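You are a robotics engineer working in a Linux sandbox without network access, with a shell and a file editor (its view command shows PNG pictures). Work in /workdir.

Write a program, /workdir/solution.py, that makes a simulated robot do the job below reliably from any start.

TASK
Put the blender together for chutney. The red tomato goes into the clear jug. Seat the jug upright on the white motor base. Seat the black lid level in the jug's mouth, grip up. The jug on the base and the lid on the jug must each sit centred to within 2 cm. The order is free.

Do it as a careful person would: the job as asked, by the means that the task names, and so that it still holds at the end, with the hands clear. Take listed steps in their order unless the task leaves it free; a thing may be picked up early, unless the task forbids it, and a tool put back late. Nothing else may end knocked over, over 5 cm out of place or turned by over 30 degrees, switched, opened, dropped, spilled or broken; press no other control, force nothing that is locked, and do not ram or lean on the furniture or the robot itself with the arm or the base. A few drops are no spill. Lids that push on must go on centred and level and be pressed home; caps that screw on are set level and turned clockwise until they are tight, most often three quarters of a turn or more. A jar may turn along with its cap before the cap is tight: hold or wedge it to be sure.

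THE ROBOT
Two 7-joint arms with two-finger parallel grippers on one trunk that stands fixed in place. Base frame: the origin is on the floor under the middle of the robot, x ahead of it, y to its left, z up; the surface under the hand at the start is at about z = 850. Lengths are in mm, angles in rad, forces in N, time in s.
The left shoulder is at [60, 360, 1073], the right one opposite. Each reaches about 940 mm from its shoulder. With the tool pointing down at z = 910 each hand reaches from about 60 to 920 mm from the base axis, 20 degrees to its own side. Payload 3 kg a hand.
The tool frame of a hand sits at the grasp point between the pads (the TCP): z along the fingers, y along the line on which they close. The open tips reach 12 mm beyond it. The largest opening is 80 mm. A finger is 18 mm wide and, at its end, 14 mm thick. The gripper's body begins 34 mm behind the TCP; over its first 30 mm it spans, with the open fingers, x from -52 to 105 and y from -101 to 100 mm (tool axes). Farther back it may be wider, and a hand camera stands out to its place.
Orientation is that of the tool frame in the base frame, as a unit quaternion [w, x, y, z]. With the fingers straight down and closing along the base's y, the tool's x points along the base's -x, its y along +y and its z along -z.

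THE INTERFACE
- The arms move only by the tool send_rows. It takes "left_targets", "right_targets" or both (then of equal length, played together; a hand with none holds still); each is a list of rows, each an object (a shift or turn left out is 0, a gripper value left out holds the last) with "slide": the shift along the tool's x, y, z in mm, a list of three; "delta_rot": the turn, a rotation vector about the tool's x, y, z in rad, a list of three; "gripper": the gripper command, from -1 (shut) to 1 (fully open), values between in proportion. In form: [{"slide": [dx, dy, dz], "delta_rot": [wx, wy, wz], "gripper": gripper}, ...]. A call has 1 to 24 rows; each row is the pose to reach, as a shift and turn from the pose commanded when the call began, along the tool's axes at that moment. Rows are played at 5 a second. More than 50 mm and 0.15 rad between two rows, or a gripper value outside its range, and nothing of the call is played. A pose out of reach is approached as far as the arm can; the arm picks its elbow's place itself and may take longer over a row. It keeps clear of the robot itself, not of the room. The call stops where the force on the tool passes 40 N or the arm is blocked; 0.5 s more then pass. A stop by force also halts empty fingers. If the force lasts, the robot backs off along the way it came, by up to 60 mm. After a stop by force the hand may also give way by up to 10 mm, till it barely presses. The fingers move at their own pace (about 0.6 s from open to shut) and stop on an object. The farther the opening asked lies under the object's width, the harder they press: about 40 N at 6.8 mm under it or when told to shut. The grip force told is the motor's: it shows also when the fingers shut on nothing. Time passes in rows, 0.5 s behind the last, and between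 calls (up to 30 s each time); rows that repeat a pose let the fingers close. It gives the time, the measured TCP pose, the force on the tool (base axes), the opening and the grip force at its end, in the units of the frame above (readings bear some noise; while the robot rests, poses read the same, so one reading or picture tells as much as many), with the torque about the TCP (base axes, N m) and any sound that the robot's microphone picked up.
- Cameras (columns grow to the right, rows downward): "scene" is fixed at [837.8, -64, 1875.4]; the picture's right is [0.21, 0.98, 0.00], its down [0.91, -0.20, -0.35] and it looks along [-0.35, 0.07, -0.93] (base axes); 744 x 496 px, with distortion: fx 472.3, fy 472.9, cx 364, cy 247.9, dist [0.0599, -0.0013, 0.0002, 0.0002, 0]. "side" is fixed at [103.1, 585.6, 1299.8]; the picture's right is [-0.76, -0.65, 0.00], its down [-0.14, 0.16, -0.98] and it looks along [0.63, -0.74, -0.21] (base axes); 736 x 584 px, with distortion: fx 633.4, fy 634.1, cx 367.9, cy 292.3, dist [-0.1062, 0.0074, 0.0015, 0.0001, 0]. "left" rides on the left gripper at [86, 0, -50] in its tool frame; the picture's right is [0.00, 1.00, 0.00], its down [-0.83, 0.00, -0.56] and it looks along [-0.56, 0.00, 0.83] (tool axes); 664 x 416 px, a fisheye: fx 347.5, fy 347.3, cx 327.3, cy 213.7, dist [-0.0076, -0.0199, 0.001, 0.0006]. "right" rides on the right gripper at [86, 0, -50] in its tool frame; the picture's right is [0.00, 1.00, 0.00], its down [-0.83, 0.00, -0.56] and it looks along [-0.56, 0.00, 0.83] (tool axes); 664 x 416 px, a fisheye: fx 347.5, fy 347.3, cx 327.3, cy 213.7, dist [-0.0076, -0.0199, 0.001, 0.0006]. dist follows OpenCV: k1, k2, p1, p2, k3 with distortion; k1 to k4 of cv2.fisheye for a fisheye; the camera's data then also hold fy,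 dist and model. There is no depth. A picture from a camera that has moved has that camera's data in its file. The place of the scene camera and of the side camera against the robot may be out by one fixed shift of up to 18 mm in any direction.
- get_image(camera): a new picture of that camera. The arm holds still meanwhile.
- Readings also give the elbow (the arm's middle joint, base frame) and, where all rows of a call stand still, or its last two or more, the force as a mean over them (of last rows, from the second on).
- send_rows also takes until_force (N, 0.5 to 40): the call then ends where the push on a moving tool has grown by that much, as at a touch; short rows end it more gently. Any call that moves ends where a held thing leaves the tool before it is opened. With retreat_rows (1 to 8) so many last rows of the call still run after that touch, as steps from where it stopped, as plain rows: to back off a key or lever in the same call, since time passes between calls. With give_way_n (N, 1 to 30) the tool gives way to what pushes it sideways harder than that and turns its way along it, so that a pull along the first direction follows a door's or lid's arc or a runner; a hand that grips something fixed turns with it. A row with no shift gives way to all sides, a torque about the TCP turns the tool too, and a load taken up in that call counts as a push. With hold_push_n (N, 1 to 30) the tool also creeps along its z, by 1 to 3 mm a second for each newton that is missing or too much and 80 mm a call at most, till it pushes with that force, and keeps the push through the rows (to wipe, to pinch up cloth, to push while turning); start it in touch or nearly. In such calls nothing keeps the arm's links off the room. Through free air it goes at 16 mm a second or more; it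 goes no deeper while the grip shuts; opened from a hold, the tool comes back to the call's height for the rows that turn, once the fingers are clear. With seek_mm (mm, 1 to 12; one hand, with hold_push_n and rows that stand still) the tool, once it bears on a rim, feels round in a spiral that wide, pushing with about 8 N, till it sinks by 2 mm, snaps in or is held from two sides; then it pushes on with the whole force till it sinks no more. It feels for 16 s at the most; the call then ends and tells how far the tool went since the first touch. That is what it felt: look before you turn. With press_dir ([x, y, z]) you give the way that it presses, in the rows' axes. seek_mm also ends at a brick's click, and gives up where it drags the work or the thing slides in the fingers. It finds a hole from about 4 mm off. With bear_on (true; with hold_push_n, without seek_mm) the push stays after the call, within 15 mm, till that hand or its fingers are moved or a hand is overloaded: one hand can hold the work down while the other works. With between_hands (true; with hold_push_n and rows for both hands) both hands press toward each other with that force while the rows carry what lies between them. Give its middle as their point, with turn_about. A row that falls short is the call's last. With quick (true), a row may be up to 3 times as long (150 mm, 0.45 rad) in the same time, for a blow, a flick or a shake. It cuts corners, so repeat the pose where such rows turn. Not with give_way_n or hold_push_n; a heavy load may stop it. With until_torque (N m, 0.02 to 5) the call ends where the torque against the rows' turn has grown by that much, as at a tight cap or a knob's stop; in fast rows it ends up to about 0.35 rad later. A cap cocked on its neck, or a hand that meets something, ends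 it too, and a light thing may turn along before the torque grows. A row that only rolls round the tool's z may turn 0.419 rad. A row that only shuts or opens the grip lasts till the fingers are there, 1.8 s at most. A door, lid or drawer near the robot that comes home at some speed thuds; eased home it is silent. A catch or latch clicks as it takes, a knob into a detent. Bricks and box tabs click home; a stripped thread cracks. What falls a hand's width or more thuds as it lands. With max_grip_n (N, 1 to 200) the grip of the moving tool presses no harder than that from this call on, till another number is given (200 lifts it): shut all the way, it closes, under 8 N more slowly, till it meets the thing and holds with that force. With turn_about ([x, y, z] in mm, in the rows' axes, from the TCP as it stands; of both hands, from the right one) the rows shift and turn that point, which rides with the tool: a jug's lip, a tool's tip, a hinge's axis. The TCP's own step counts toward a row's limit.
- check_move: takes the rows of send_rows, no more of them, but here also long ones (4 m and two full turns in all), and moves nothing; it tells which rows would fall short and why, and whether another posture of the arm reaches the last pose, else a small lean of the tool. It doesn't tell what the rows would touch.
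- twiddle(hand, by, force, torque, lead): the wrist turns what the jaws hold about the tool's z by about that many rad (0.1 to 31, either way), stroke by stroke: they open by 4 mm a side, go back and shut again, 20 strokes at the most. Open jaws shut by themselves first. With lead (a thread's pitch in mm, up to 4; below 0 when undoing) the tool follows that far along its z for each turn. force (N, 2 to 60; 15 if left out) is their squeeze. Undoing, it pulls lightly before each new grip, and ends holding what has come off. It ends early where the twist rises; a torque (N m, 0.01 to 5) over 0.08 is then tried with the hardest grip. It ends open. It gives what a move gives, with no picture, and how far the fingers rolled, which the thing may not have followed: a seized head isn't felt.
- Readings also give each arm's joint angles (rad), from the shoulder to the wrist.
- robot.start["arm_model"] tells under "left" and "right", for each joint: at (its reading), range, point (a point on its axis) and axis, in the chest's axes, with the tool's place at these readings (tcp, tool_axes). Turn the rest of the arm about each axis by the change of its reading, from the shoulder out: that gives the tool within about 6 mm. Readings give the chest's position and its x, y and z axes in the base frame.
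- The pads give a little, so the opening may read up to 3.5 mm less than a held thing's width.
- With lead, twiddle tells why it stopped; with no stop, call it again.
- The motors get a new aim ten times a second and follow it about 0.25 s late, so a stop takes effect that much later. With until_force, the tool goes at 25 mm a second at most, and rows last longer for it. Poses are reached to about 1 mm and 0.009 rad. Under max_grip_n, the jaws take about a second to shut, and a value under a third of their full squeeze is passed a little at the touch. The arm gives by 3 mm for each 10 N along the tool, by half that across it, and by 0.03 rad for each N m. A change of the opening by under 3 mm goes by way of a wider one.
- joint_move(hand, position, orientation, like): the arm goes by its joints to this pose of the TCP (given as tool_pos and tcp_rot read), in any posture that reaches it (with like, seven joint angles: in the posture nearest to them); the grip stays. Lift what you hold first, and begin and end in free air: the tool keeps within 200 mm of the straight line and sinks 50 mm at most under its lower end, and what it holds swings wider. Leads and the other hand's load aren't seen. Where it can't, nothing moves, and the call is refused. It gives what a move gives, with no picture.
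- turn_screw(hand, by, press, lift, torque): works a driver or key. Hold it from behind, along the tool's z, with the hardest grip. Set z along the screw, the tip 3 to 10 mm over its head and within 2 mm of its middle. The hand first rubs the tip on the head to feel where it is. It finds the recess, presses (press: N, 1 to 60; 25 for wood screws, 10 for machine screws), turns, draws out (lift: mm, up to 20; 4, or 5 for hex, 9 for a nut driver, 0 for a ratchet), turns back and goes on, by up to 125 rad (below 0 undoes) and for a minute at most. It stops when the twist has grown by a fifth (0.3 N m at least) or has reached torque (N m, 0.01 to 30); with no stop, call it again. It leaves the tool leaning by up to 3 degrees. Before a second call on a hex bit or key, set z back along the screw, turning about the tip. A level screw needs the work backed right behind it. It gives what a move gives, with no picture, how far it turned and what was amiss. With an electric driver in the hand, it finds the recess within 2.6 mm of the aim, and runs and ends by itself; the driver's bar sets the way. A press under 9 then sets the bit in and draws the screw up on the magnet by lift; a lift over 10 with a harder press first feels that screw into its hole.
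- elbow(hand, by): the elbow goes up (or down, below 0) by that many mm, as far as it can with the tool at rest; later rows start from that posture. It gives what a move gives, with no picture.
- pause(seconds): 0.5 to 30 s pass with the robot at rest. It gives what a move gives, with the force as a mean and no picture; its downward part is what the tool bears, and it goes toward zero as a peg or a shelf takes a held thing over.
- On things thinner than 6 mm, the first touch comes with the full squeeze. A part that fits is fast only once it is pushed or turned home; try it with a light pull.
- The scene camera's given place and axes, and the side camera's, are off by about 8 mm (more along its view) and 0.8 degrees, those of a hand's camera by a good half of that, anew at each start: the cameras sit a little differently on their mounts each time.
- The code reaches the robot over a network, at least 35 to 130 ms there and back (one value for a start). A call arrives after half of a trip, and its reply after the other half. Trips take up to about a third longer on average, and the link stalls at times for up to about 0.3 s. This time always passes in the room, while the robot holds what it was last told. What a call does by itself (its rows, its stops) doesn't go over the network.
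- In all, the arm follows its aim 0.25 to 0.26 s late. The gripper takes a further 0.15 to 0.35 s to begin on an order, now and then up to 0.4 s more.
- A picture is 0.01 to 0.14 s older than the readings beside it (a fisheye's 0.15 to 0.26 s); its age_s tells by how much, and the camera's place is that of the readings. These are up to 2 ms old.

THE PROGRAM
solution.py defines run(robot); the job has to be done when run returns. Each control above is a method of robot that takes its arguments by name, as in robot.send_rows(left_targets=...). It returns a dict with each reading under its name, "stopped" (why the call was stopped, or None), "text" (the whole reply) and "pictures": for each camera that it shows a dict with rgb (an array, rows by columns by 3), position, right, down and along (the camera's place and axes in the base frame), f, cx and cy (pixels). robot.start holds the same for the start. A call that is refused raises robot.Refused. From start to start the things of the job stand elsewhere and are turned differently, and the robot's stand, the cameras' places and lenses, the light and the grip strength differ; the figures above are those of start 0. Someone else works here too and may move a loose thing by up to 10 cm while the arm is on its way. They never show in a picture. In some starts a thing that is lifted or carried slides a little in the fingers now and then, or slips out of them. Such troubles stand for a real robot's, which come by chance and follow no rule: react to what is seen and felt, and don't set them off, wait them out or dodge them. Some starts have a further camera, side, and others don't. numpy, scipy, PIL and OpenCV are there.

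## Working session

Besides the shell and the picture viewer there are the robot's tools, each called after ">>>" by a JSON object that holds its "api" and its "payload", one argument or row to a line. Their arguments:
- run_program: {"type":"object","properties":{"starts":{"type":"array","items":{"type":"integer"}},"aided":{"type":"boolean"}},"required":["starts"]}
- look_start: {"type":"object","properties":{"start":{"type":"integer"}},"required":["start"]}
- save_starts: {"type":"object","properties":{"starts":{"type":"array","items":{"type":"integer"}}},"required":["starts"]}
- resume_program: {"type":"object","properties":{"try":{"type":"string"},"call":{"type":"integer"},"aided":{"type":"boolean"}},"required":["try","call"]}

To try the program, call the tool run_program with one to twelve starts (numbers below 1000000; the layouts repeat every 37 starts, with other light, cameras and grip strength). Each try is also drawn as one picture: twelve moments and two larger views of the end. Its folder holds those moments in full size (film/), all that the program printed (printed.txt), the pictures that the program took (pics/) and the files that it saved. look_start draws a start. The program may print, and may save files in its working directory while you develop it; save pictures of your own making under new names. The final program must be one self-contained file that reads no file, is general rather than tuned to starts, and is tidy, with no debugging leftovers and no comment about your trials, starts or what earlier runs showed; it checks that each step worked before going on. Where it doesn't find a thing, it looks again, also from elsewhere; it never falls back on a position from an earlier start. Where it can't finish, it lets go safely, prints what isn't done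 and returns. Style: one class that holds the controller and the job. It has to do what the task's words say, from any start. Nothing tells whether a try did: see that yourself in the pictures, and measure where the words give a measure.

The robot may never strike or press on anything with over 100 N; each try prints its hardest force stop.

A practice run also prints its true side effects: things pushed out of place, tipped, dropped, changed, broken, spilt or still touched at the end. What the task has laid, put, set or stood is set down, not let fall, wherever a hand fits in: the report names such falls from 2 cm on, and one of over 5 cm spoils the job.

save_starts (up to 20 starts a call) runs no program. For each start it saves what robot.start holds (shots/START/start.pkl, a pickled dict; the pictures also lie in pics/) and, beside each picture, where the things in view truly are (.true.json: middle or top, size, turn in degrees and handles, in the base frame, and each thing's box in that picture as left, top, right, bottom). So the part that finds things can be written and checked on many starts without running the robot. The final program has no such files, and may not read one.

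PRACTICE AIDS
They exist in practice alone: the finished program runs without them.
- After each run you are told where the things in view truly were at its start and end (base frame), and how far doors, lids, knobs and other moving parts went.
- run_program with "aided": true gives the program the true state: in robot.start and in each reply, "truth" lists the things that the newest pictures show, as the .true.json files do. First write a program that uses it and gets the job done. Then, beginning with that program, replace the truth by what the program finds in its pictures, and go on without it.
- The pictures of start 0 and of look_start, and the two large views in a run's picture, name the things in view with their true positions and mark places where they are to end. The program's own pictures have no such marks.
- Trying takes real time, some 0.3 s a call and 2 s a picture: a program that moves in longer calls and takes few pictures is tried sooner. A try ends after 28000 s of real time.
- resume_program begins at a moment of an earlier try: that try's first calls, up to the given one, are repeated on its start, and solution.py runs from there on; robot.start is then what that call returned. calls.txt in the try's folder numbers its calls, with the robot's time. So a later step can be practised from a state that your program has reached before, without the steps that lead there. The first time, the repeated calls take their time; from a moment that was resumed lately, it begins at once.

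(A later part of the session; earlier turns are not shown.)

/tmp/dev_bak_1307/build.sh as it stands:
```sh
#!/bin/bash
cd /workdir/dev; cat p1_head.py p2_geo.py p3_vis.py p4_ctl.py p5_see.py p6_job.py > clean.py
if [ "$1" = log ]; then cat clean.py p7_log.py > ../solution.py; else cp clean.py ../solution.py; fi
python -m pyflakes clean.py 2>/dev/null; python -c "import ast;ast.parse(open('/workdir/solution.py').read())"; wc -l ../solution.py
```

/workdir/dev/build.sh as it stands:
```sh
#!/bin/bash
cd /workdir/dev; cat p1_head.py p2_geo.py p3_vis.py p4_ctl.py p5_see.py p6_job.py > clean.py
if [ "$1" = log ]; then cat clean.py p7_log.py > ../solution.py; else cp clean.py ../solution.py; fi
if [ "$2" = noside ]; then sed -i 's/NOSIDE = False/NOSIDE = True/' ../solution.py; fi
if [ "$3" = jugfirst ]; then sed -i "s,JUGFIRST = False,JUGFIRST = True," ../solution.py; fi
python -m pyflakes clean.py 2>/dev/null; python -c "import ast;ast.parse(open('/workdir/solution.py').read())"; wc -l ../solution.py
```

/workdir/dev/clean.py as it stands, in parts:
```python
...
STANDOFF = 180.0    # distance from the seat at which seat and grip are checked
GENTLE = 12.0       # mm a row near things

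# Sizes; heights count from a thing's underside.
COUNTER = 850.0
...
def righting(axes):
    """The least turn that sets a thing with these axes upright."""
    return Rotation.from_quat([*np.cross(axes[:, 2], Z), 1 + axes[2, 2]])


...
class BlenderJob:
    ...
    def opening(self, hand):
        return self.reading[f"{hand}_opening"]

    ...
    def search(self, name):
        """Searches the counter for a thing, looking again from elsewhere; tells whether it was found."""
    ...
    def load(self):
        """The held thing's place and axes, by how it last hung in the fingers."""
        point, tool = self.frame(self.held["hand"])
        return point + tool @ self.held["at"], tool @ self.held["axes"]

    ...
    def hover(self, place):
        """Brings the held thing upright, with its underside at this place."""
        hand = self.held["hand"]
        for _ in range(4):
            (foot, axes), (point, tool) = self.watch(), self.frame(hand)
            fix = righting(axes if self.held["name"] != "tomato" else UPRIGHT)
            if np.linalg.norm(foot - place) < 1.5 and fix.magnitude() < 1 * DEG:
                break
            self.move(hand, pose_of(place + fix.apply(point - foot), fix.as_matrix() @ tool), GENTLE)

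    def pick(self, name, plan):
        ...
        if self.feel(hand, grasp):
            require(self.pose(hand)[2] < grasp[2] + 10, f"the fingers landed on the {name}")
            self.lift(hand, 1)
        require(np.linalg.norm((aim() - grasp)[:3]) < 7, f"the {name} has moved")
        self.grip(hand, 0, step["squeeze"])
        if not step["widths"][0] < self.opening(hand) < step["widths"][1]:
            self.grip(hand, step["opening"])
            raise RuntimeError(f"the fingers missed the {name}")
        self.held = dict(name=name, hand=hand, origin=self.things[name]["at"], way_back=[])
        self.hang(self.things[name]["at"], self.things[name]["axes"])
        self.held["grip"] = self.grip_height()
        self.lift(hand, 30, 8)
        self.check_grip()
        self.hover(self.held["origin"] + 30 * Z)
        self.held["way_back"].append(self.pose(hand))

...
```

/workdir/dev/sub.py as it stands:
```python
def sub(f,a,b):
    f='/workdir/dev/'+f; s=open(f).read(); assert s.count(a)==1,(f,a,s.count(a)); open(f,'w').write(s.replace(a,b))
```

View /workdir/runs/039_start260/film.png

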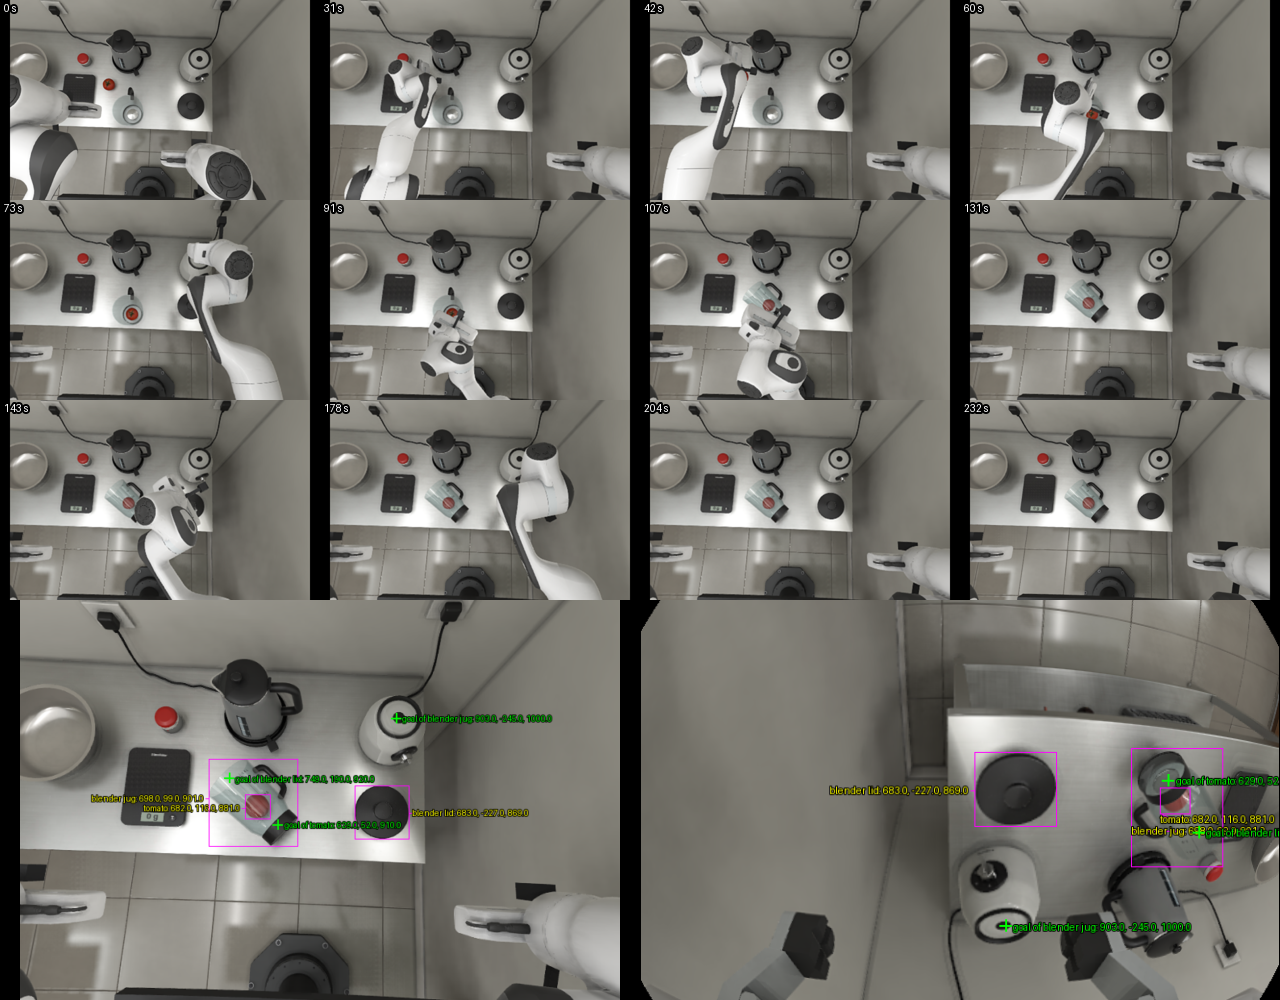

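```bash
cd /workdir; ls runs/039_start260; cat runs/039_start260/calls.txt | cut -c1-220 | sed -n 36,64p
```

```text
calls.txt
film
film.png
pics
printed.txt
solution.py
36 83.5 s get_image
37 85.4 s send_rows
38 89.2 s send_rows
39 89.2 s get_image
40 91.2 s send_rows
41 93.6 s send_rows
42 93.6 s get_image
43 93.8 s get_image
44 96.1 s send_rows
45 96.1 s get_image
46 98.2 s send_rows
47 98.2 s get_image
48 100.5 s send_rows
49 100.6 s get_image
50 102.7 s send_rows
51 106.5 s send_rows
52 108.1 s send_rows
53 109.7 s send_rows
54 112.7 s joint_move
55 112.8 s get_image
56 115.6 s joint_move
57 115.6 s get_image
58 121.3 s joint_move
59 123.7 s joint_move
60 123.8 s get_image
61 130.7 s joint_move
62 130.8 s get_image
63 130.9 s get_image
64 131.0 s get_image
```

```bash
cd /workdir; ls runs/039_start260/pics | tr '\n' ' '; echo; ls runs/039_start260/film; for s in 267 268; do echo $s; grep -n . runs/039_start$s/printed.txt; done; cat dev/mont.py
```

```text
000_left.json 000_left.png 000_right.json 000_right.png 000_scene.json 000_scene.png 000_side.json 000_side.png 004_left.json 004_left.png 008_left.json 008_left.png 012_left.json 012_left.png 019_left.json 019_left.png 021_left.json 021_left.png 028_left.json 028_left.png 036_left.json 036_left.png 040_right.json 040_right.png 044_right.json 044_right.png 047_right.json 047_right.png 051_right.json 051_right.png 055_right.json 055_right.png 056_right.json 056_right.png 058_right.json 058_right.png 061_right.json 061_right.png 063_right.json 063_right.png 071_right.json 071_right.png 073_right.json 073_right.png 077_left.json 077_left.png 080_scene.json 080_scene.png 081_right.json 081_right.png 082_left.json 082_left.png 083_side.json 083_side.png 086_right.json 086_right.png 089_right.json 089_right.png 092_right.json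 092_right.png 095_right.json 095_right.png 098_right.json 098_right.png 102_left.json 102_left.png 105_left.json 105_left.png 
00_0s.png
01_31s.png
02_42s.png
03_60s.png
04_73s.png
05_91s.png
06_107s.png
07_131s.png
08_143s.png
09_178s.png
10_204s.png
11_232s.png
267
1:Setback: the jug slipped out of the fingers.
2:The blender is put together.
268
1:Setback: the jug slipped out of the fingers.
2:The blender is put together.
import sys,cv2,numpy as np
out=sys.argv[1]; cols=int(sys.argv[2]); w=int(sys.argv[3])
ims=[cv2.imread(f) for f in sys.argv[4:]]
h=int(w*ims[0].shape[0]/ims[0].shape[1])
r=[]
for f,im in zip(sys.argv[4:],ims):
    im=cv2.resize(im,(w,h),interpolation=cv2.INTER_AREA if im.shape[1]>w else cv2.INTER_CUBIC); cv2.putText(im,f.split('/')[-1][:-4],(4,16),0,0.5,(0,255,255),1); r.append(im)
while len(r)%cols: r.append(r[0]*0)
cv2.imwrite(out,np.vstack([np.hstack(r[k:k+cols]) for k in range(0,len(r),cols)]))
```

```bash
cd /workdir; P=runs/039_start260/pics; python dev/mont.py viz/m260.png 2 664 $P/051_right.png $P/055_right.png $P/056_right.png $P/058_right.png $P/061_right.png $P/063_right.png; python - <<'E'
import json
for k in ('051','055','056','058','061','063'):
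    d=json.load(open(f'/workdir/runs/039_start260/pics/{k}_right.json')); print(k,d['position'],d['along'])
E
```

```text
051 [607.5, 20.2, 1144.3] [0.2486, -0.0784, -0.9654]
055 [607.9, 20.5, 1173.9] [0.2446, -0.0795, -0.9663]
056 [607.8, 20.5, 1173.9] [0.2446, -0.0795, -0.9663]
058 [606.9, 12.0, 1174.7] [0.2883, 0.0117, -0.9574]
061 [603.3, 6.0, 1173.6] [0.3169, 0.0603, -0.9465]
063 [599.1, -1.1, 1171.4] [0.3518, 0.1304, -0.9269]
```

View /workdir/viz/m260.png

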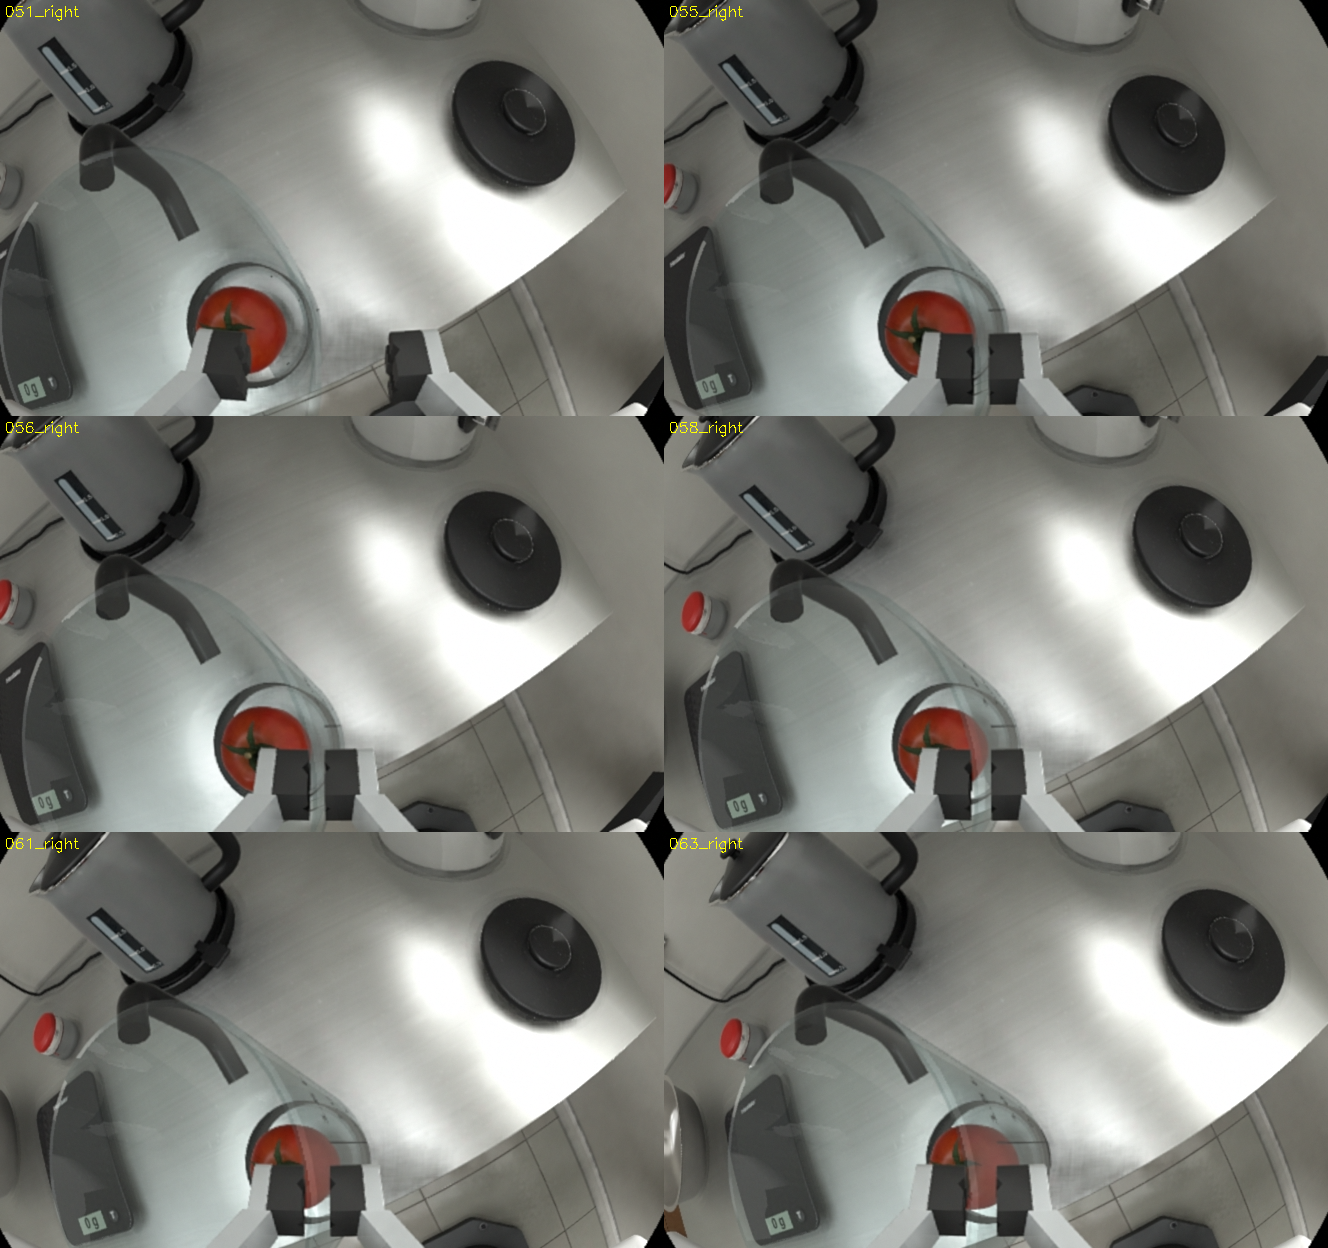

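```bash
cd /workdir; cat > dev/pat.py <<'E'
import sys,glob,re
for d in sys.argv[1:]:
    L=[l.split() for l in open(d+'/calls.txt') if l[0].isdigit()]
    s=''.join({'get_image':'i','send_rows':'s','joint_move':'J','pause':'p'}.get(l[3],'?') for l in L)
    print(d.split('/')[-1], s, [l.strip() for l in open(d+'/printed.txt') if 'jug sl' in l])
E
python dev/pat.py runs/039_start26[0178] runs/038_start250 runs/*_start239 runs/*_start241; dev/build.sh log
```

```text
039_start260 JJissississssisissssissssJiJJiJsissississiisisisissssJiJiJJiJiiiiJiJiJiJiJiJJiJiJ ['Setback: the jug slipped out of the fingers.']
039_start261 JJissississssisissssissssJiJJiJsissississiisissiisisispspipssssJiJiJississsissiissisisispspspspipspspspsssJiJ []
039_start267 JJissississssisissssissssJiJJiJsissississiisisssssJiJiJiJiJsissississiisissiiisisispspipssssJiJiJississsissiisissisisispspspipspspsssJiJ ['Setback: the jug slipped out of the fingers.']
039_start268 JJissississssisissssissssJiJJiJsissississiisisisisssssJiJiJJiJiJJiJsissississiisisisisssiiisisisisisspspipssssJiJiJississsissiissisisisispspspipspspsssJiJ ['Setback: the jug slipped out of the fingers.']
038_start250 JJissississssisissssissssJiJJiJsissississispssssJiJiJiJsissississiisisisissssiisisisispspipssssJiJiJississsissiissisisispspspspipspspspspspsssJiJ ['Setback: the jug slid in the fingers.']
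031_start239 JJissississssisissssissssJiJJiJsissississiisisssssJiJiJJiJiJJiJsissississiisisissiissisisispspspipssssJiJiJississsissiissisisispspspipspspspsssJiJiJ ['Setback: the jug slipped out of the fingers.']
032_start239 JJissississssisissssissssJiJJiJsissississiisisissiiisisisispspipssssJiJiJississsissiissisisispspspspipspspspsssJiJ []
031_start241 JJissississssssssisissssissssJiJJiJsissississiisssssJiJiJiJsissississiisissiisisisisisspspipspssssJiJiJississsissiisissisisisisispspspspipspspspspsssJiJ ['Setback: the jug slipped out of the fingers.']
032_start241 JJissississsssisissssissssJiJJiJsissississiisissiisisisisispspipssssJiJiJississsissiisississisispsssJiJiJississsissiisissisisisispspspspipspspsssJiJ []
1249 ../solution.py
```

>>> {"api": "run_program", "payload": {
  "starts": [260,267,268],
  "aided": true
}}

```text
start 260: the program ran to its end; ended at 235 s after 82 calls; force stops 0; side effects: blender jug tipped; blender jug was dropped, not set down; picture: runs/040_start260/film.png
truly, at the start (base frame, mm): tomato middle [784.0, 233.0, 876.0]; blender jug top [623.0, 91.0, 872.0], turned 0.0 degrees; blender jug middle [648.0, 91.0, 953.0], turned 0.0 degrees; blender's base top [903.0, -245.0, 1000.0], turned 21.0 degrees; blender lid middle [683.0, -227.0, 869.0], turned 86.0 degrees; blender jug's rim top [623.0, 91.0, 1055.0], turned 90.0 degrees
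truly, at the end (base frame, mm): tomato middle [761.0, 3.0, 881.0]; blender jug top [724.0, -65.0, 910.0], turned -27.0 degrees; blender jug middle [782.0, -4.0, 901.0], turned -27.0 degrees; blender's base top [903.0, -245.0, 1000.0], turned 21.0 degrees; blender lid middle [683.0, -227.0, 869.0], turned 86.0 degrees; blender jug's rim top [812.0, 95.0, 920.0], turned 146.0 degrees
truly, parts that move: kettle lid turns from 0 (shut) to 82 (open) degrees: -0 at the start, -0 to -0 on the way, -0 at the end; kettle switch turns from 0 (shut) to 14 (open) degrees: 0 at the start, 0 to 0 on the way, 0 at the end; timer dial turns from 0 (shut) to 355 (open) degrees: 0 at the start, 0 to 0 on the way, 0 at the end; kitchen scale tare button slides from 0 (shut) to 2 (open) mm: -0 at the start, -0 to -0 on the way, -0 at the end; blender speed dial turns from 0 (shut) to 120 (open) degrees: 0 at the start, 0 to 0 on the way, 0 at the end; blender drive turns from 0 (shut) to 180 (open) degrees: -0 at the start, -0 to -0 on the way, -0 at the end
Setback: the jug slipped out of the fingers.
The jug is nowhere to be seen standing.
Not done: the tomato is not seen in its place with the jug.
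Not done: the jug is not seen in its place with the base.
Not done: the lid is not seen in its place with the jug.

start 267: the program ran to its end; ended at 259 s after 139 calls; force stops 0; side effects: none; picture: runs/040_start267/film.png
truly, at the start (base frame, mm): tomato middle [638.0, 129.0, 876.0]; blender jug top [556.0, -85.0, 872.0], turned 0.0 degrees; blender jug middle [581.0, -85.0, 953.0], turned 0.0 degrees; blender's base top [813.0, -249.0, 1000.0], turned 72.0 degrees; blender lid middle [595.0, -257.0, 869.0], turned -15.0 degrees; blender jug's rim top [556.0, -85.0, 1055.0], turned 90.0 degrees
truly, at the end (base frame, mm): tomato middle [816.0, -245.0, 1048.0]; blender jug top [813.0, -249.0, 1022.0], turned -110.0 degrees; blender jug middle [805.0, -273.0, 1103.0], turned -110.0 degrees; blender's base top [813.0, -249.0, 1000.0], turned 72.0 degrees; blender lid middle [813.0, -252.0, 1212.0], turned -15.0 degrees; blender jug's rim top [813.0, -249.0, 1205.0], turned -20.0 degrees
truly, parts that move: kettle lid turns from 0 (shut) to 82 (open) degrees: -0 at the start, -0 to -0 on the way, -0 at the end; kettle switch turns from 0 (shut) to 14 (open) degrees: 0 at the start, 0 to 0 on the way, 0 at the end; kitchen scale tare button slides from 0 (shut) to 2 (open) mm: -0 at the start, -0 to -0 on the way, -0 at the end; timer dial turns from 0 (shut) to 355 (open) degrees: 0 at the start, 0 to 0 on the way, 0 at the end; blender drive turns from 0 (shut) to 180 (open) degrees: -0 at the start, -0 to -0 on the way, 0 at the end; blender speed dial turns from 0 (shut) to 120 (open) degrees: 0 at the start, 0 to 0 on the way, 0 at the end
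Setback: the jug slipped out of the fingers.
The blender is put together.

start 268: the program ran to its end; ended at 237 s after 136 calls; force stops 0; side effects: none; picture: runs/040_start268/film.png
truly, at the start (base frame, mm): tomato middle [726.0, 122.0, 876.0]; blender jug top [540.0, -56.0, 872.0], turned 0.0 degrees; blender jug middle [565.0, -56.0, 953.0], turned 0.0 degrees; blender's base top [850.0, -238.0, 1000.0], turned -14.0 degrees; blender lid middle [575.0, -232.0, 869.0], turned 71.0 degrees; blender jug's rim top [540.0, -56.0, 1055.0], turned 90.0 degrees
truly, at the end (base frame, mm): tomato middle [852.0, -233.0, 1048.0]; blender jug top [849.0, -238.0, 1022.0], turned 15.0 degrees; blender jug middle [874.0, -231.0, 1103.0], turned 15.0 degrees; blender's base top [850.0, -238.0, 1000.0], turned -14.0 degrees; blender lid middle [850.0, -235.0, 1212.0], turned 127.0 degrees; blender jug's rim top [849.0, -238.0, 1205.0], turned 105.0 degrees
truly, parts that move: kettle lid turns from 0 (shut) to 82 (open) degrees: -0 at the start, -0 to -0 on the way, -0 at the end; kettle switch turns from 0 (shut) to 14 (open) degrees: 0 at the start, 0 to 0 on the way, 0 at the end; kitchen scale tare button slides from 0 (shut) to 2 (open) mm: -0 at the start, -0 to -0 on the way, -0 at the end; timer dial turns from 0 (shut) to 355 (open) degrees: 0 at the start, 0 to 0 on the way, 0 at the end; blender speed dial turns from 0 (shut) to 120 (open) degrees: 0 at the start, 0 to 0 on the way, 0 at the end; blender drive turns from 0 (shut) to 180 (open) degrees: -0 at the start, -0 to -0 on the way, -0 at the end
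Setback: the lid slipped out of the fingers.
Setback: the right hand did not get to [ 804. -239. 1375.].
The blender is put together.
```

```bash
cd /workdir; for s in 260 267; do echo == $s; awk '/PLAN jug/{p=1} p{print} /SETBACK/{if(p)exit}' runs/040_start$s/log.txt | cut -c1-170 | grep -v " pic "; done; echo == 268; awk '/PLAN jug/{p=1} p{print} /PLAN lid/{if(p)exit}' runs/040_start268/log.txt | cut -c1-170 | grep -v " pic " | head -30
```

```text
== 260
PLAN jug right cost 1.3 [334.4  49.    2.5] -> [354.4  49.    2.5] 0.7s
    #31 joint r t77 [ 564.7   43.2 1258.5] [-25.4  49.    2.5] F[0.6, -0.1, -0.9] op80.2  
    #32 send_ r t79 [ 564.6   43.1 1258.5] [-25.4  49.    2.5] F[0.2, 0.0, -0.3] op44.0  
  track base right True m1.00 [ 901.8 -244.6  850.1] tilt[-0. -0.] ERR [-1.2  0.4  0.1] [-0. -0.]
  track lid right True m0.95 [ 683.1 -226.3  849.9] tilt[ 0. -0.] ERR [ 0.1  0.7 -0.1] truetilt 0
  track jug right True m0.82 [623.9  90.8 849.9] tilt[ 0. -0.] ERR [-0.1 -0.2 -0.1] [ 0. -0.]
    #34 send_ r t81 [ 593.1   31.  1233.4] [-25.9  49.1   2.6] F[-0.5, 0.2, -0.7] op44.0  
    #35 send_ r t84 [ 592.3   30.4 1087.8] [-25.9  49.1   2.6] F[-0.2, -0.1, -1.1] op44.0  
  track base right False m0.00 
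  track lid right True m0.97 [ 683.1 -226.3  849.9] tilt[-0. -0.] ERR [ 0.1  0.7 -0.1] truetilt 0
  track jug right True m0.90 [623.9  91.  849.9] tilt[ 0. -0.] ERR [-0.1 -0.  -0.1] [ 0. -0.]
    #37 send_ r t86 [ 591.3   31.3 1086.9] [-25.9  49.1   2.6] F[1.0, -0.6, 0.5] op44.0  
    #38 send_F r t90 [ 592.1   31.4 1046.4] [-26.   48.6   2.4] F[-1.1, 0.2, -0.2] op44.0  
  track base right False m0.00 
  track lid right True m0.92 [ 683.1 -226.5  849.9] tilt[-0. -0.] ERR [ 0.1  0.5 -0.1] truetilt 0
  track jug right True m0.88 [623.9  91.  849.9] tilt[ 0. -0.] ERR [-0.1  0.  -0.1] [ 0. -0.]
    #40 send_ r t92 [ 592.    31.5 1046.8] [-26.   48.6   2.9] F[0.0, -0.3, 0.4] op2.8  
    #41 send_ r t94 [ 591.8   31.7 1076.1] [-26.   48.7   1.9] F[-0.2, -0.2, -7.6] op4.8  
  watch m0.86 (stay 0.21) [611.2  69.9 872.3] tilt[2.7 5.9] ERR [ 0.4  0.3 -0.9] [-0.4 -0.4]
  watch m0.88 (stay 0.88) [611.1  69.9 872.5] tilt[2.6 5.9] ERR [ 0.3  0.3 -0.6] [-0.6 -0.4]
    #44 send_ r t97 [ 595.5   32.3 1076.4] [-26.   48.4   8.7] F[0.6, 0.4, -8.3] op6.1  
  watch m0.87 (stay 0.54) [619.8  81.7 875.6] tilt[1.3 2.6] ERR [ 0.6 -0.2 -0.4] [-0.5 -0.2]
    #46 send_ r t99 [ 595.4   32.  1078.5] [-26.   48.7  11.7] F[0.3, 0.3, -8.4] op7.9  
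  watch m0.83 (stay 0.32) [617.9  78.5 876.5] tilt[1.7 3.6] ERR [ 0.9 -0.1 -0.5] [-0.8 -0.2]
    #48 send_ r t101 [ 595.9   32.6 1077.7] [-25.7  48.5  15.2] F[0.0, 0.0, -8.8] op8.7  
  watch m0.80 (stay 0.49) [618.6  81.7 875.9] tilt[1.8 2.9] ERR [ 0.6  1.  -0.2] [-0.7 -0.5]
    #50 send_ r t103 [ 595.3   31.3 1078. ] [-25.7  48.7  18.9] F[0.4, -0.8, -8.4] op11.1  
    #51 send_ r t108 [ 594.6   30.6 1230. ] [-25.8  48.7  18.8] F[-0.7, -0.1, -8.8] op10.6  
    #52 send_ r t112 [ 680.3  -70.4 1230.5] [-22.8  49.1  18.8] F[0.2, 0.1, -7.6] op11.2  
    #53 send_ r t113 [ 701.9  -95.4 1235.2] [-21.8  48.9  20. ] F[-0.7, -0.3, -0.7] op0.0 stopped in row 6 (right hand): the held thing left the tool; the commanded pose 
SETBACK the jug slipped out of the fingers
== 267
PLAN jug right cost 0.2 [-21.8  35.   -2.5] -> [-1.8 35.  -2.5] 1.4s
    #31 joint r t76 [ 557.1  -12.5 1257. ] [-21.6  35.2  -2.5] F[-0.4, -0.1, -0.1] op80.3  
    #32 send_ r t78 [ 557.1  -11.9 1256.6] [-21.6  35.2  -2.5] F[-0.5, 0.2, -0.7] op44.0  
  track base right True m0.60 [ 811.  -249.3  850. ] tilt[0. 0.] ERR [-2.  -0.3  0. ] [0. 0.]
  track lid right True m1.00 [ 593.8 -257.   849.9] tilt[-0.  0.] ERR [-1.2 -0.  -0.1] truetilt 0
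  track jug right True m0.82 [555.  -85.4 849.9] tilt[0. 0.] ERR [-1.  -0.4 -0.1] [0. 0.]
    #34 send_ r t80 [ 583.   -24.8 1223.1] [-26.3  34.7  -2.4] F[0.2, -0.2, 0.4] op44.0  
    #35 send_ r t83 [ 582.8  -23.6 1080.8] [-25.9  35.1  -2.6] F[0.3, -0.1, -0.8] op44.0  
  track base right False m0.00 
  track lid right True m0.89 [ 593.8 -257.   849.9] tilt[0. 0.] ERR [-1.2 -0.  -0.1] truetilt 0
  track jug right True m0.91 [554.9 -85.4 849.9] tilt[ 0. -0.] ERR [-1.1 -0.4 -0.1] [ 0. -0.]
    #37 send_ r t85 [ 583.6  -24.4 1080.8] [-25.9  35.2  -2.5] F[-0.5, -0.1, 0.3] op44.0  
    #38 send_F r t89 [ 582.3  -23.7 1037.1] [-25.9  34.6  -2.5] F[-0.1, 0.5, 0.9] op44.0  
  track base right False m0.00 
  track lid right True m0.85 [ 593.8 -257.   849.9] tilt[0. 0.] ERR [-1.2 -0.  -0.1] truetilt 0
  track jug right True m0.90 [554.9 -85.3 849.9] tilt[ 0. -0.] ERR [-1.1 -0.3 -0.1] [ 0. -0.]
    #40 send_ r t91 [ 582.3  -23.8 1037.3] [-25.9  34.7  -3. ] F[0.6, -0.8, 0.8] op2.8  
    #41 send_ r t93 [ 582.6  -23.6 1066.8] [-25.9  34.9  -2.6] F[0.7, 0.0, -0.2] op2.4  
  watch m0.38 (stay 0.25) [556.3 -84.2 878.9] tilt[-0.3 -0.3] ERR [ 2.3 -0.3 28.9] [-0.3  0. ]
  watch m0.46 (stay 0.28) [556.3 -84.2 878.9] tilt[-0.3 -0.3] ERR [ 2.3 -0.3 28.9] [-0.3  0. ]
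    #44 send_ r t95 [ 581.9  -24.3 1067. ] [-25.8  34.7  -3. ] F[0.3, 0.4, 0.3] op2.4  
  watch m0.42 (stay 0.26) [554.6 -86.  879.6] tilt[0. 0.] ERR [ 0.6 -1.  29.6] [0. 0.]
    #46 send_ r t97 [ 582.   -24.1 1110.5] [-25.8  34.6  -2.7] F[-0.4, -1.0, 0.9] op0.3 stopped in row 6 (right hand): the held thing left the tool; the commanded pose is
SETBACK the jug slipped out of the fingers
== 268
PLAN jug right cost 0.2 [-7.5 35.  -2.5] -> [12.5 35.  -2.5] 1.0s
    #31 joint r t75 [ 524.5   15.7 1256.6] [-7.6 35.3 -2.4] F[-0.3, -0.3, 0.2] op80.0  
    #32 send_ r t78 [ 524.9   14.1 1256.5] [-7.6 35.2 -2.4] F[-0.4, 0.9, -0.2] op43.9  
  track base right False m0.39 
  track lid right True m1.00 [ 575.4 -232.7  849.9] tilt[0. 0.] ERR [ 0.4 -0.7 -0.1] truetilt 0
  track jug right True m0.81 [540.3 -56.7 850. ] tilt[-0.  0.] ERR [ 0.3 -0.7 -0. ] [-0.  0.]
    #34 send_ r t80 [ 539.    10.2 1224.8] [-0.3 34.8 -2.4] F[0.8, 0.2, 0.3] op43.9  
    #35 send_ r t82 [ 539.5   11.9 1078.6] [ 0.  34.8 -2.5] F[-0.1, 0.3, -0.4] op43.9  
  track base right False m0.00 
  track lid right True m0.81 [ 575.3 -232.6  850. ] tilt[0. 0.] ERR [ 0.3 -0.6 -0. ] truetilt 0
  track jug right True m0.90 [540.3 -56.7 850. ] tilt[-0.  0.] ERR [ 0.3 -0.7 -0. ] [-0.  0.]
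    #37 send_ r t84 [ 537.8   10.5 1078.6] [ 0.  34.8 -2.5] F[-0.2, 0.4, -0.5] op43.9  
    #38 send_F r t88 [ 538.2   11.4 1037.9] [-0.1 35.3 -2.7] F[0.4, 0.7, 0.3] op43.9  
  track base right False m0.00 
  track lid right True m0.75 [ 575.4 -232.6  850. ] tilt[0. 0.] ERR [ 0.4 -0.6 -0. ] truetilt 0
  track jug right True m0.89 [540.3 -56.7 850. ] tilt[-0.  0.] ERR [ 0.3 -0.7 -0. ] [-0.  0.]
    #40 send_ r t90 [ 538.2   11.2 1038.1] [ 0.  35.4 -3. ] F[-0.1, -1.3, 0.7] op2.9  
    #41 send_ r t93 [ 538.4   10.2 1067.4] [-0.1 35.3 -2.4] F[0.9, 0.4, -8.4] op4.4  
  watch m0.89 (stay 0.20) [542.9 -39.2 874.8] tilt[-0.1 -5. ] ERR [-0.1 -1.3  0.7] [-0.1  0.4]
  watch m0.90 (stay 0.89) [542.9 -39.2 874.8] tilt[-0.1 -5. ] ERR [-0.1 -1.2  0.7] [-0.1  0.3]
    #44 send_ r t95 [ 536.3    9.3 1067.9] [-0.1 35.5 -7.5] F[-0.4, -0.1, -9.1] op5.1  
  watch m0.88 (stay 0.88) [541.8 -52.3 878.9] tilt[-0.  -1.2] ERR [-0.2 -0.9  0.9] [-0.   0.3]
    #46 send_ r t97 [ 534.7    9.5 1068.8] [-0.3 35.4 -8.7] F[-0.1, -0.4, -8.2] op5.2  
  watch m0.89 (stay 0.89) [540.2 -53.1 880. ] tilt[ 0.1 -0.8] ERR [ 0.4 -0.6  1. ] [-0.3  0.4]
    #48 send_ r t99 [ 535.1    8.4 1066.9] [-0.3 35.3 -9.7] F[0.2, -0.2, -8.4] op5.4  
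  watch m0.88 (stay 0.88) [540.5 -55.4 878.5] tilt[ 0.2 -0.6] ERR [ 0.7 -0.7  0.5] [-0.4  0.4]
    #50 send_ r t101 [ 534.8    7.7 1067.7] [ -0.2  35.5 -10.2] F[-0.1, -0.2, -7.8] op5.5  
    #51 send_ r t105 [ 534.6    8.4 1219.6] [ -0.2  35.5 -10.2] F[0.4, 0.7, -8.4] op5.8  
    #52 send_ r t110 [ 677.5  -80.4 1220.1] [  4.6  35.8 -10.1] F[-0.2, 0.3, -9.7] op5.9  
  track base right False m0.43 
```

```bash
cd /workdir; cat > dev/pry.py <<'E'
import sys,glob,re
import numpy as np
rows=[]
for f in sorted(glob.glob('/workdir/runs/*/log.txt')):
    run=f.split('/')[-2]
    if not (sys.argv[1] <= run[:3] <= sys.argv[2]): continue
    T=open(f).read()
    for seg in re.split(r'(?=PLAN )',T):
        if not seg.startswith('PLAN jug'): continue
        ops=[];rolls=[];fz=[];zs=[];got=False;end='ok'
        for l in seg.split('\n'):
            if l.startswith('SETBACK'): end=l[8:40]; break
            if l.startswith('DROP'): end='DROP'; break
            m=re.search(r'#\d+ \w+ [rl] t\d+ \[(.*?)\] \[(.*?)\] F\[(.*?)\] op([\d.-]+)',l)
            if not m: continue
            op=float(m[4]); a=[float(x) for x in m[2].split()]
            if op<16: got=True; ops.append(op); rolls.append(a[2]); fz.append(float(m[3].split(',')[2])); lean=a[1] if len(ops)==1 else lean; zs.append(float(m[1].split()[2]))
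            elif got: break
        if len(ops)>1: rows.append((run,lean,ops[0],ops[1],max(ops),abs(rolls[0]),max(np.abs(rolls)),fz[1],end))
rows.sort(key=lambda r:-r[4])
print(len(rows))
for r in rows[:int(sys.argv[3])]: print('%-14s lean %4.0f op %.1f %.1f max %.1f roll %.1f max %.1f F %.1f %s'%r)
A=np.array([r[1:8] for r in rows])
for L in (0,15,25,35,42,49):
    k=np.abs(A[:,0]-L)<3
    if k.any(): print(L,k.sum(),'lift op',np.percentile(A[k,2],[10,50,90]).round(1),'max op',np.percentile(A[k,3],[10,50,90,100]).round(1),'roll',np.percentile(A[k,5],[10,50,90,100]).round(1))
print('slips'); 
for r in rows:
    if 'sli' in r[-1]: print('%-14s lean %4.0f op %.1f %.1f max %.1f roll %.1f max %.1f F %.1f %s'%r)
E
python dev/pry.py 012 099 25
```

```text
153
022_start19    lean   42 op 4.7 6.2 max 15.3 roll 3.0 max 31.6 F -9.1 the jug slipped out of the finge
018_start14    lean   -0 op 4.9 7.7 max 12.7 roll 3.0 max 26.7 F -8.3 ok
040_start260   lean   49 op 2.8 4.8 max 11.2 roll 2.9 max 20.0 F -7.6 the jug slipped out of the finge
017_start7     lean   -0 op 4.6 6.6 max 9.7 roll 2.9 max 19.5 F -8.7 ok
022_start73    lean   25 op 5.2 6.4 max 8.9 roll 2.6 max 14.7 F -8.7 ok
024_start19    lean   49 op 2.7 3.8 max 8.8 roll 3.0 max 17.3 F -8.1 ok
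018_start19    lean   42 op 5.0 6.5 max 7.7 roll 2.6 max 14.4 F -8.8 ok
019_start26    lean   35 op 5.4 7.0 max 7.6 roll 3.1 max 13.8 F -7.9 ok
027_start218   lean   35 op 3.5 4.8 max 7.6 roll 2.6 max 15.3 F -8.3 ok
024_start14    lean   35 op 2.7 4.6 max 7.5 roll 3.1 max 15.7 F -8.6 ok
025_start208   lean   42 op 2.8 4.0 max 7.1 roll 3.0 max 23.0 F -8.4 the jug slipped out of the finge
018_start11    lean   25 op 5.3 6.4 max 6.9 roll 2.8 max 10.5 F -7.5 ok
019_start29    lean   35 op 5.5 6.2 max 6.9 roll 2.9 max 11.8 F -8.8 ok
019_start36    lean   25 op 5.1 6.1 max 6.9 roll 2.6 max 10.8 F -8.6 ok
027_start223   lean   49 op 3.0 4.5 max 6.9 roll 3.0 max 13.2 F -9.1 ok
021_start35    lean   34 op 5.0 6.3 max 6.7 roll 2.5 max 11.7 F -8.3 ok
019_start33    lean   25 op 5.4 5.2 max 6.6 roll 2.6 max 17.4 F -6.2 the jug slipped out of the finge
017_start8     lean    0 op 4.9 5.3 max 6.5 roll 3.0 max 9.8 F -8.7 ok
024_start12    lean   35 op 2.7 4.4 max 6.4 roll 3.0 max 12.7 F -8.2 ok
040_start268   lean   35 op 2.9 4.4 max 6.4 roll 3.0 max 12.0 F -8.4 ok
019_start30    lean   35 op 5.0 6.1 max 6.2 roll 2.6 max 10.1 F -7.9 ok
021_start20    lean   42 op 5.3 6.1 max 6.2 roll 2.8 max 11.5 F -8.2 ok
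021_start27    lean   25 op 5.7 5.6 max 6.2 roll 2.6 max 8.5 F -9.0 ok
024_start15    lean   49 op 4.7 5.1 max 6.2 roll 2.5 max 13.3 F -8.2 ok
021_start12    lean   62 op 4.1 6.1 max 6.1 roll 2.3 max 24.6 F -8.6 the jug slipped out of the finge
0 6 lift op [3.8 5.1 7.2] max op [ 4.   5.8 11.2 12.7] roll [ 4.   7.6 23.1 26.7]
15 5 lift op [2.9 3.  4.6] max op [3.3 3.4 4.8 5. ] roll [ 4.7  5.1  9.9 10.9]
25 27 lift op [2.9 4.4 5.8] max op [3.  4.6 6.7 8.9] roll [ 4.   6.9 10.6 17.4]
35 79 lift op [2.8 3.  4.4] max op [2.8 3.1 6.1 7.6] roll [ 3.6  4.  11.1 15.7]
42 23 lift op [2.7 3.  5.7] max op [ 2.8  3.   6.9 15.3] roll [ 3.5  3.8 13.8 31.6]
49 12 lift op [2.9 3.3 4.8] max op [ 3.   3.8  8.6 11.2] roll [ 3.8  5.9 16.9 20. ]
slips
022_start19    lean   42 op 4.7 6.2 max 15.3 roll 3.0 max 31.6 F -9.1 the jug slipped out of the finge
040_start260   lean   49 op 2.8 4.8 max 11.2 roll 2.9 max 20.0 F -7.6 the jug slipped out of the finge
025_start208   lean   42 op 2.8 4.0 max 7.1 roll 3.0 max 23.0 F -8.4 the jug slipped out of the finge
019_start33    lean   25 op 5.4 5.2 max 6.6 roll 2.6 max 17.4 F -6.2 the jug slipped out of the finge
021_start12    lean   62 op 4.1 6.1 max 6.1 roll 2.3 max 24.6 F -8.6 the jug slipped out of the finge
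019_start32    lean   25 op 5.1 5.0 max 5.1 roll 2.4 max 4.9 F -8.6 the jug slipped out of the finge
022_start18    lean   25 op 4.4 4.6 max 4.6 roll 2.5 max 8.7 F -8.7 the jug slipped out of the finge
021_start20    lean   49 op 4.0 4.3 max 4.3 roll 2.6 max 7.4 F -10.1 the jug slipped out of the finge
019_start22    lean   35 op 2.8 3.2 max 3.4 roll 2.9 max 4.9 F -8.5 the jug slipped out of the finge
027_start216   lean   35 op 3.0 3.0 max 3.0 roll 2.9 max 3.7 F -8.4 the jug slipped out of the finge
028_start230   lean   35 op 3.0 2.5 max 3.0 roll 3.0 max 3.0 F 0.1 the jug slipped out of the finge
029_start2     lean   42 op 2.9 2.5 max 2.9 roll 3.0 max 3.0 F -1.7 the jug slid in the fingers
040_start267   lean   35 op 2.8 2.4 max 2.8 roll 3.0 max 3.0 F -0.2 the jug slipped out of the finge
030_start5     lean   42 op 2.6 2.6 max 2.6 roll 3.0 max 3.0 F -4.0 the jug slid in the fingers
```

```bash
cd /workdir/dev; python - <<'E'
from sub import sub
sub('p1_head.py','''GENTLE = 12.0       # mm a row near things
''','''GENTLE = 12.0       # mm a row near things
PRY = 2.5           # how far a load may pry the fingers open as it is levelled
''')
sub('p6_job.py','''        """Brings the held thing upright, with its underside at this place."""''','''        """Brings the held thing's underside to this place, and the thing as upright as the grip bears."""''')
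sub('p6_job.py','''            fix = righting(axes if self.held["name"] != "tomato" else UPRIGHT)
''','''            pried = self.opening(hand) > self.held["width"] + PRY
            fix = righting(UPRIGHT if pried or self.held["name"] == "tomato" else axes)
''')
sub('p6_job.py','''self.held = dict(name=name, hand=hand, origin=self.things[name]["at"], way_back=[])''','''self.held = dict(name=name, hand=hand, width=self.opening(hand), origin=self.things[name]["at"], way_back=[])''')
E
cd ..; dev/build.sh log; awk 'length>120{print FILENAME": "FNR": "length}' dev/clean.py
```

```text
1251 ../solution.py
```

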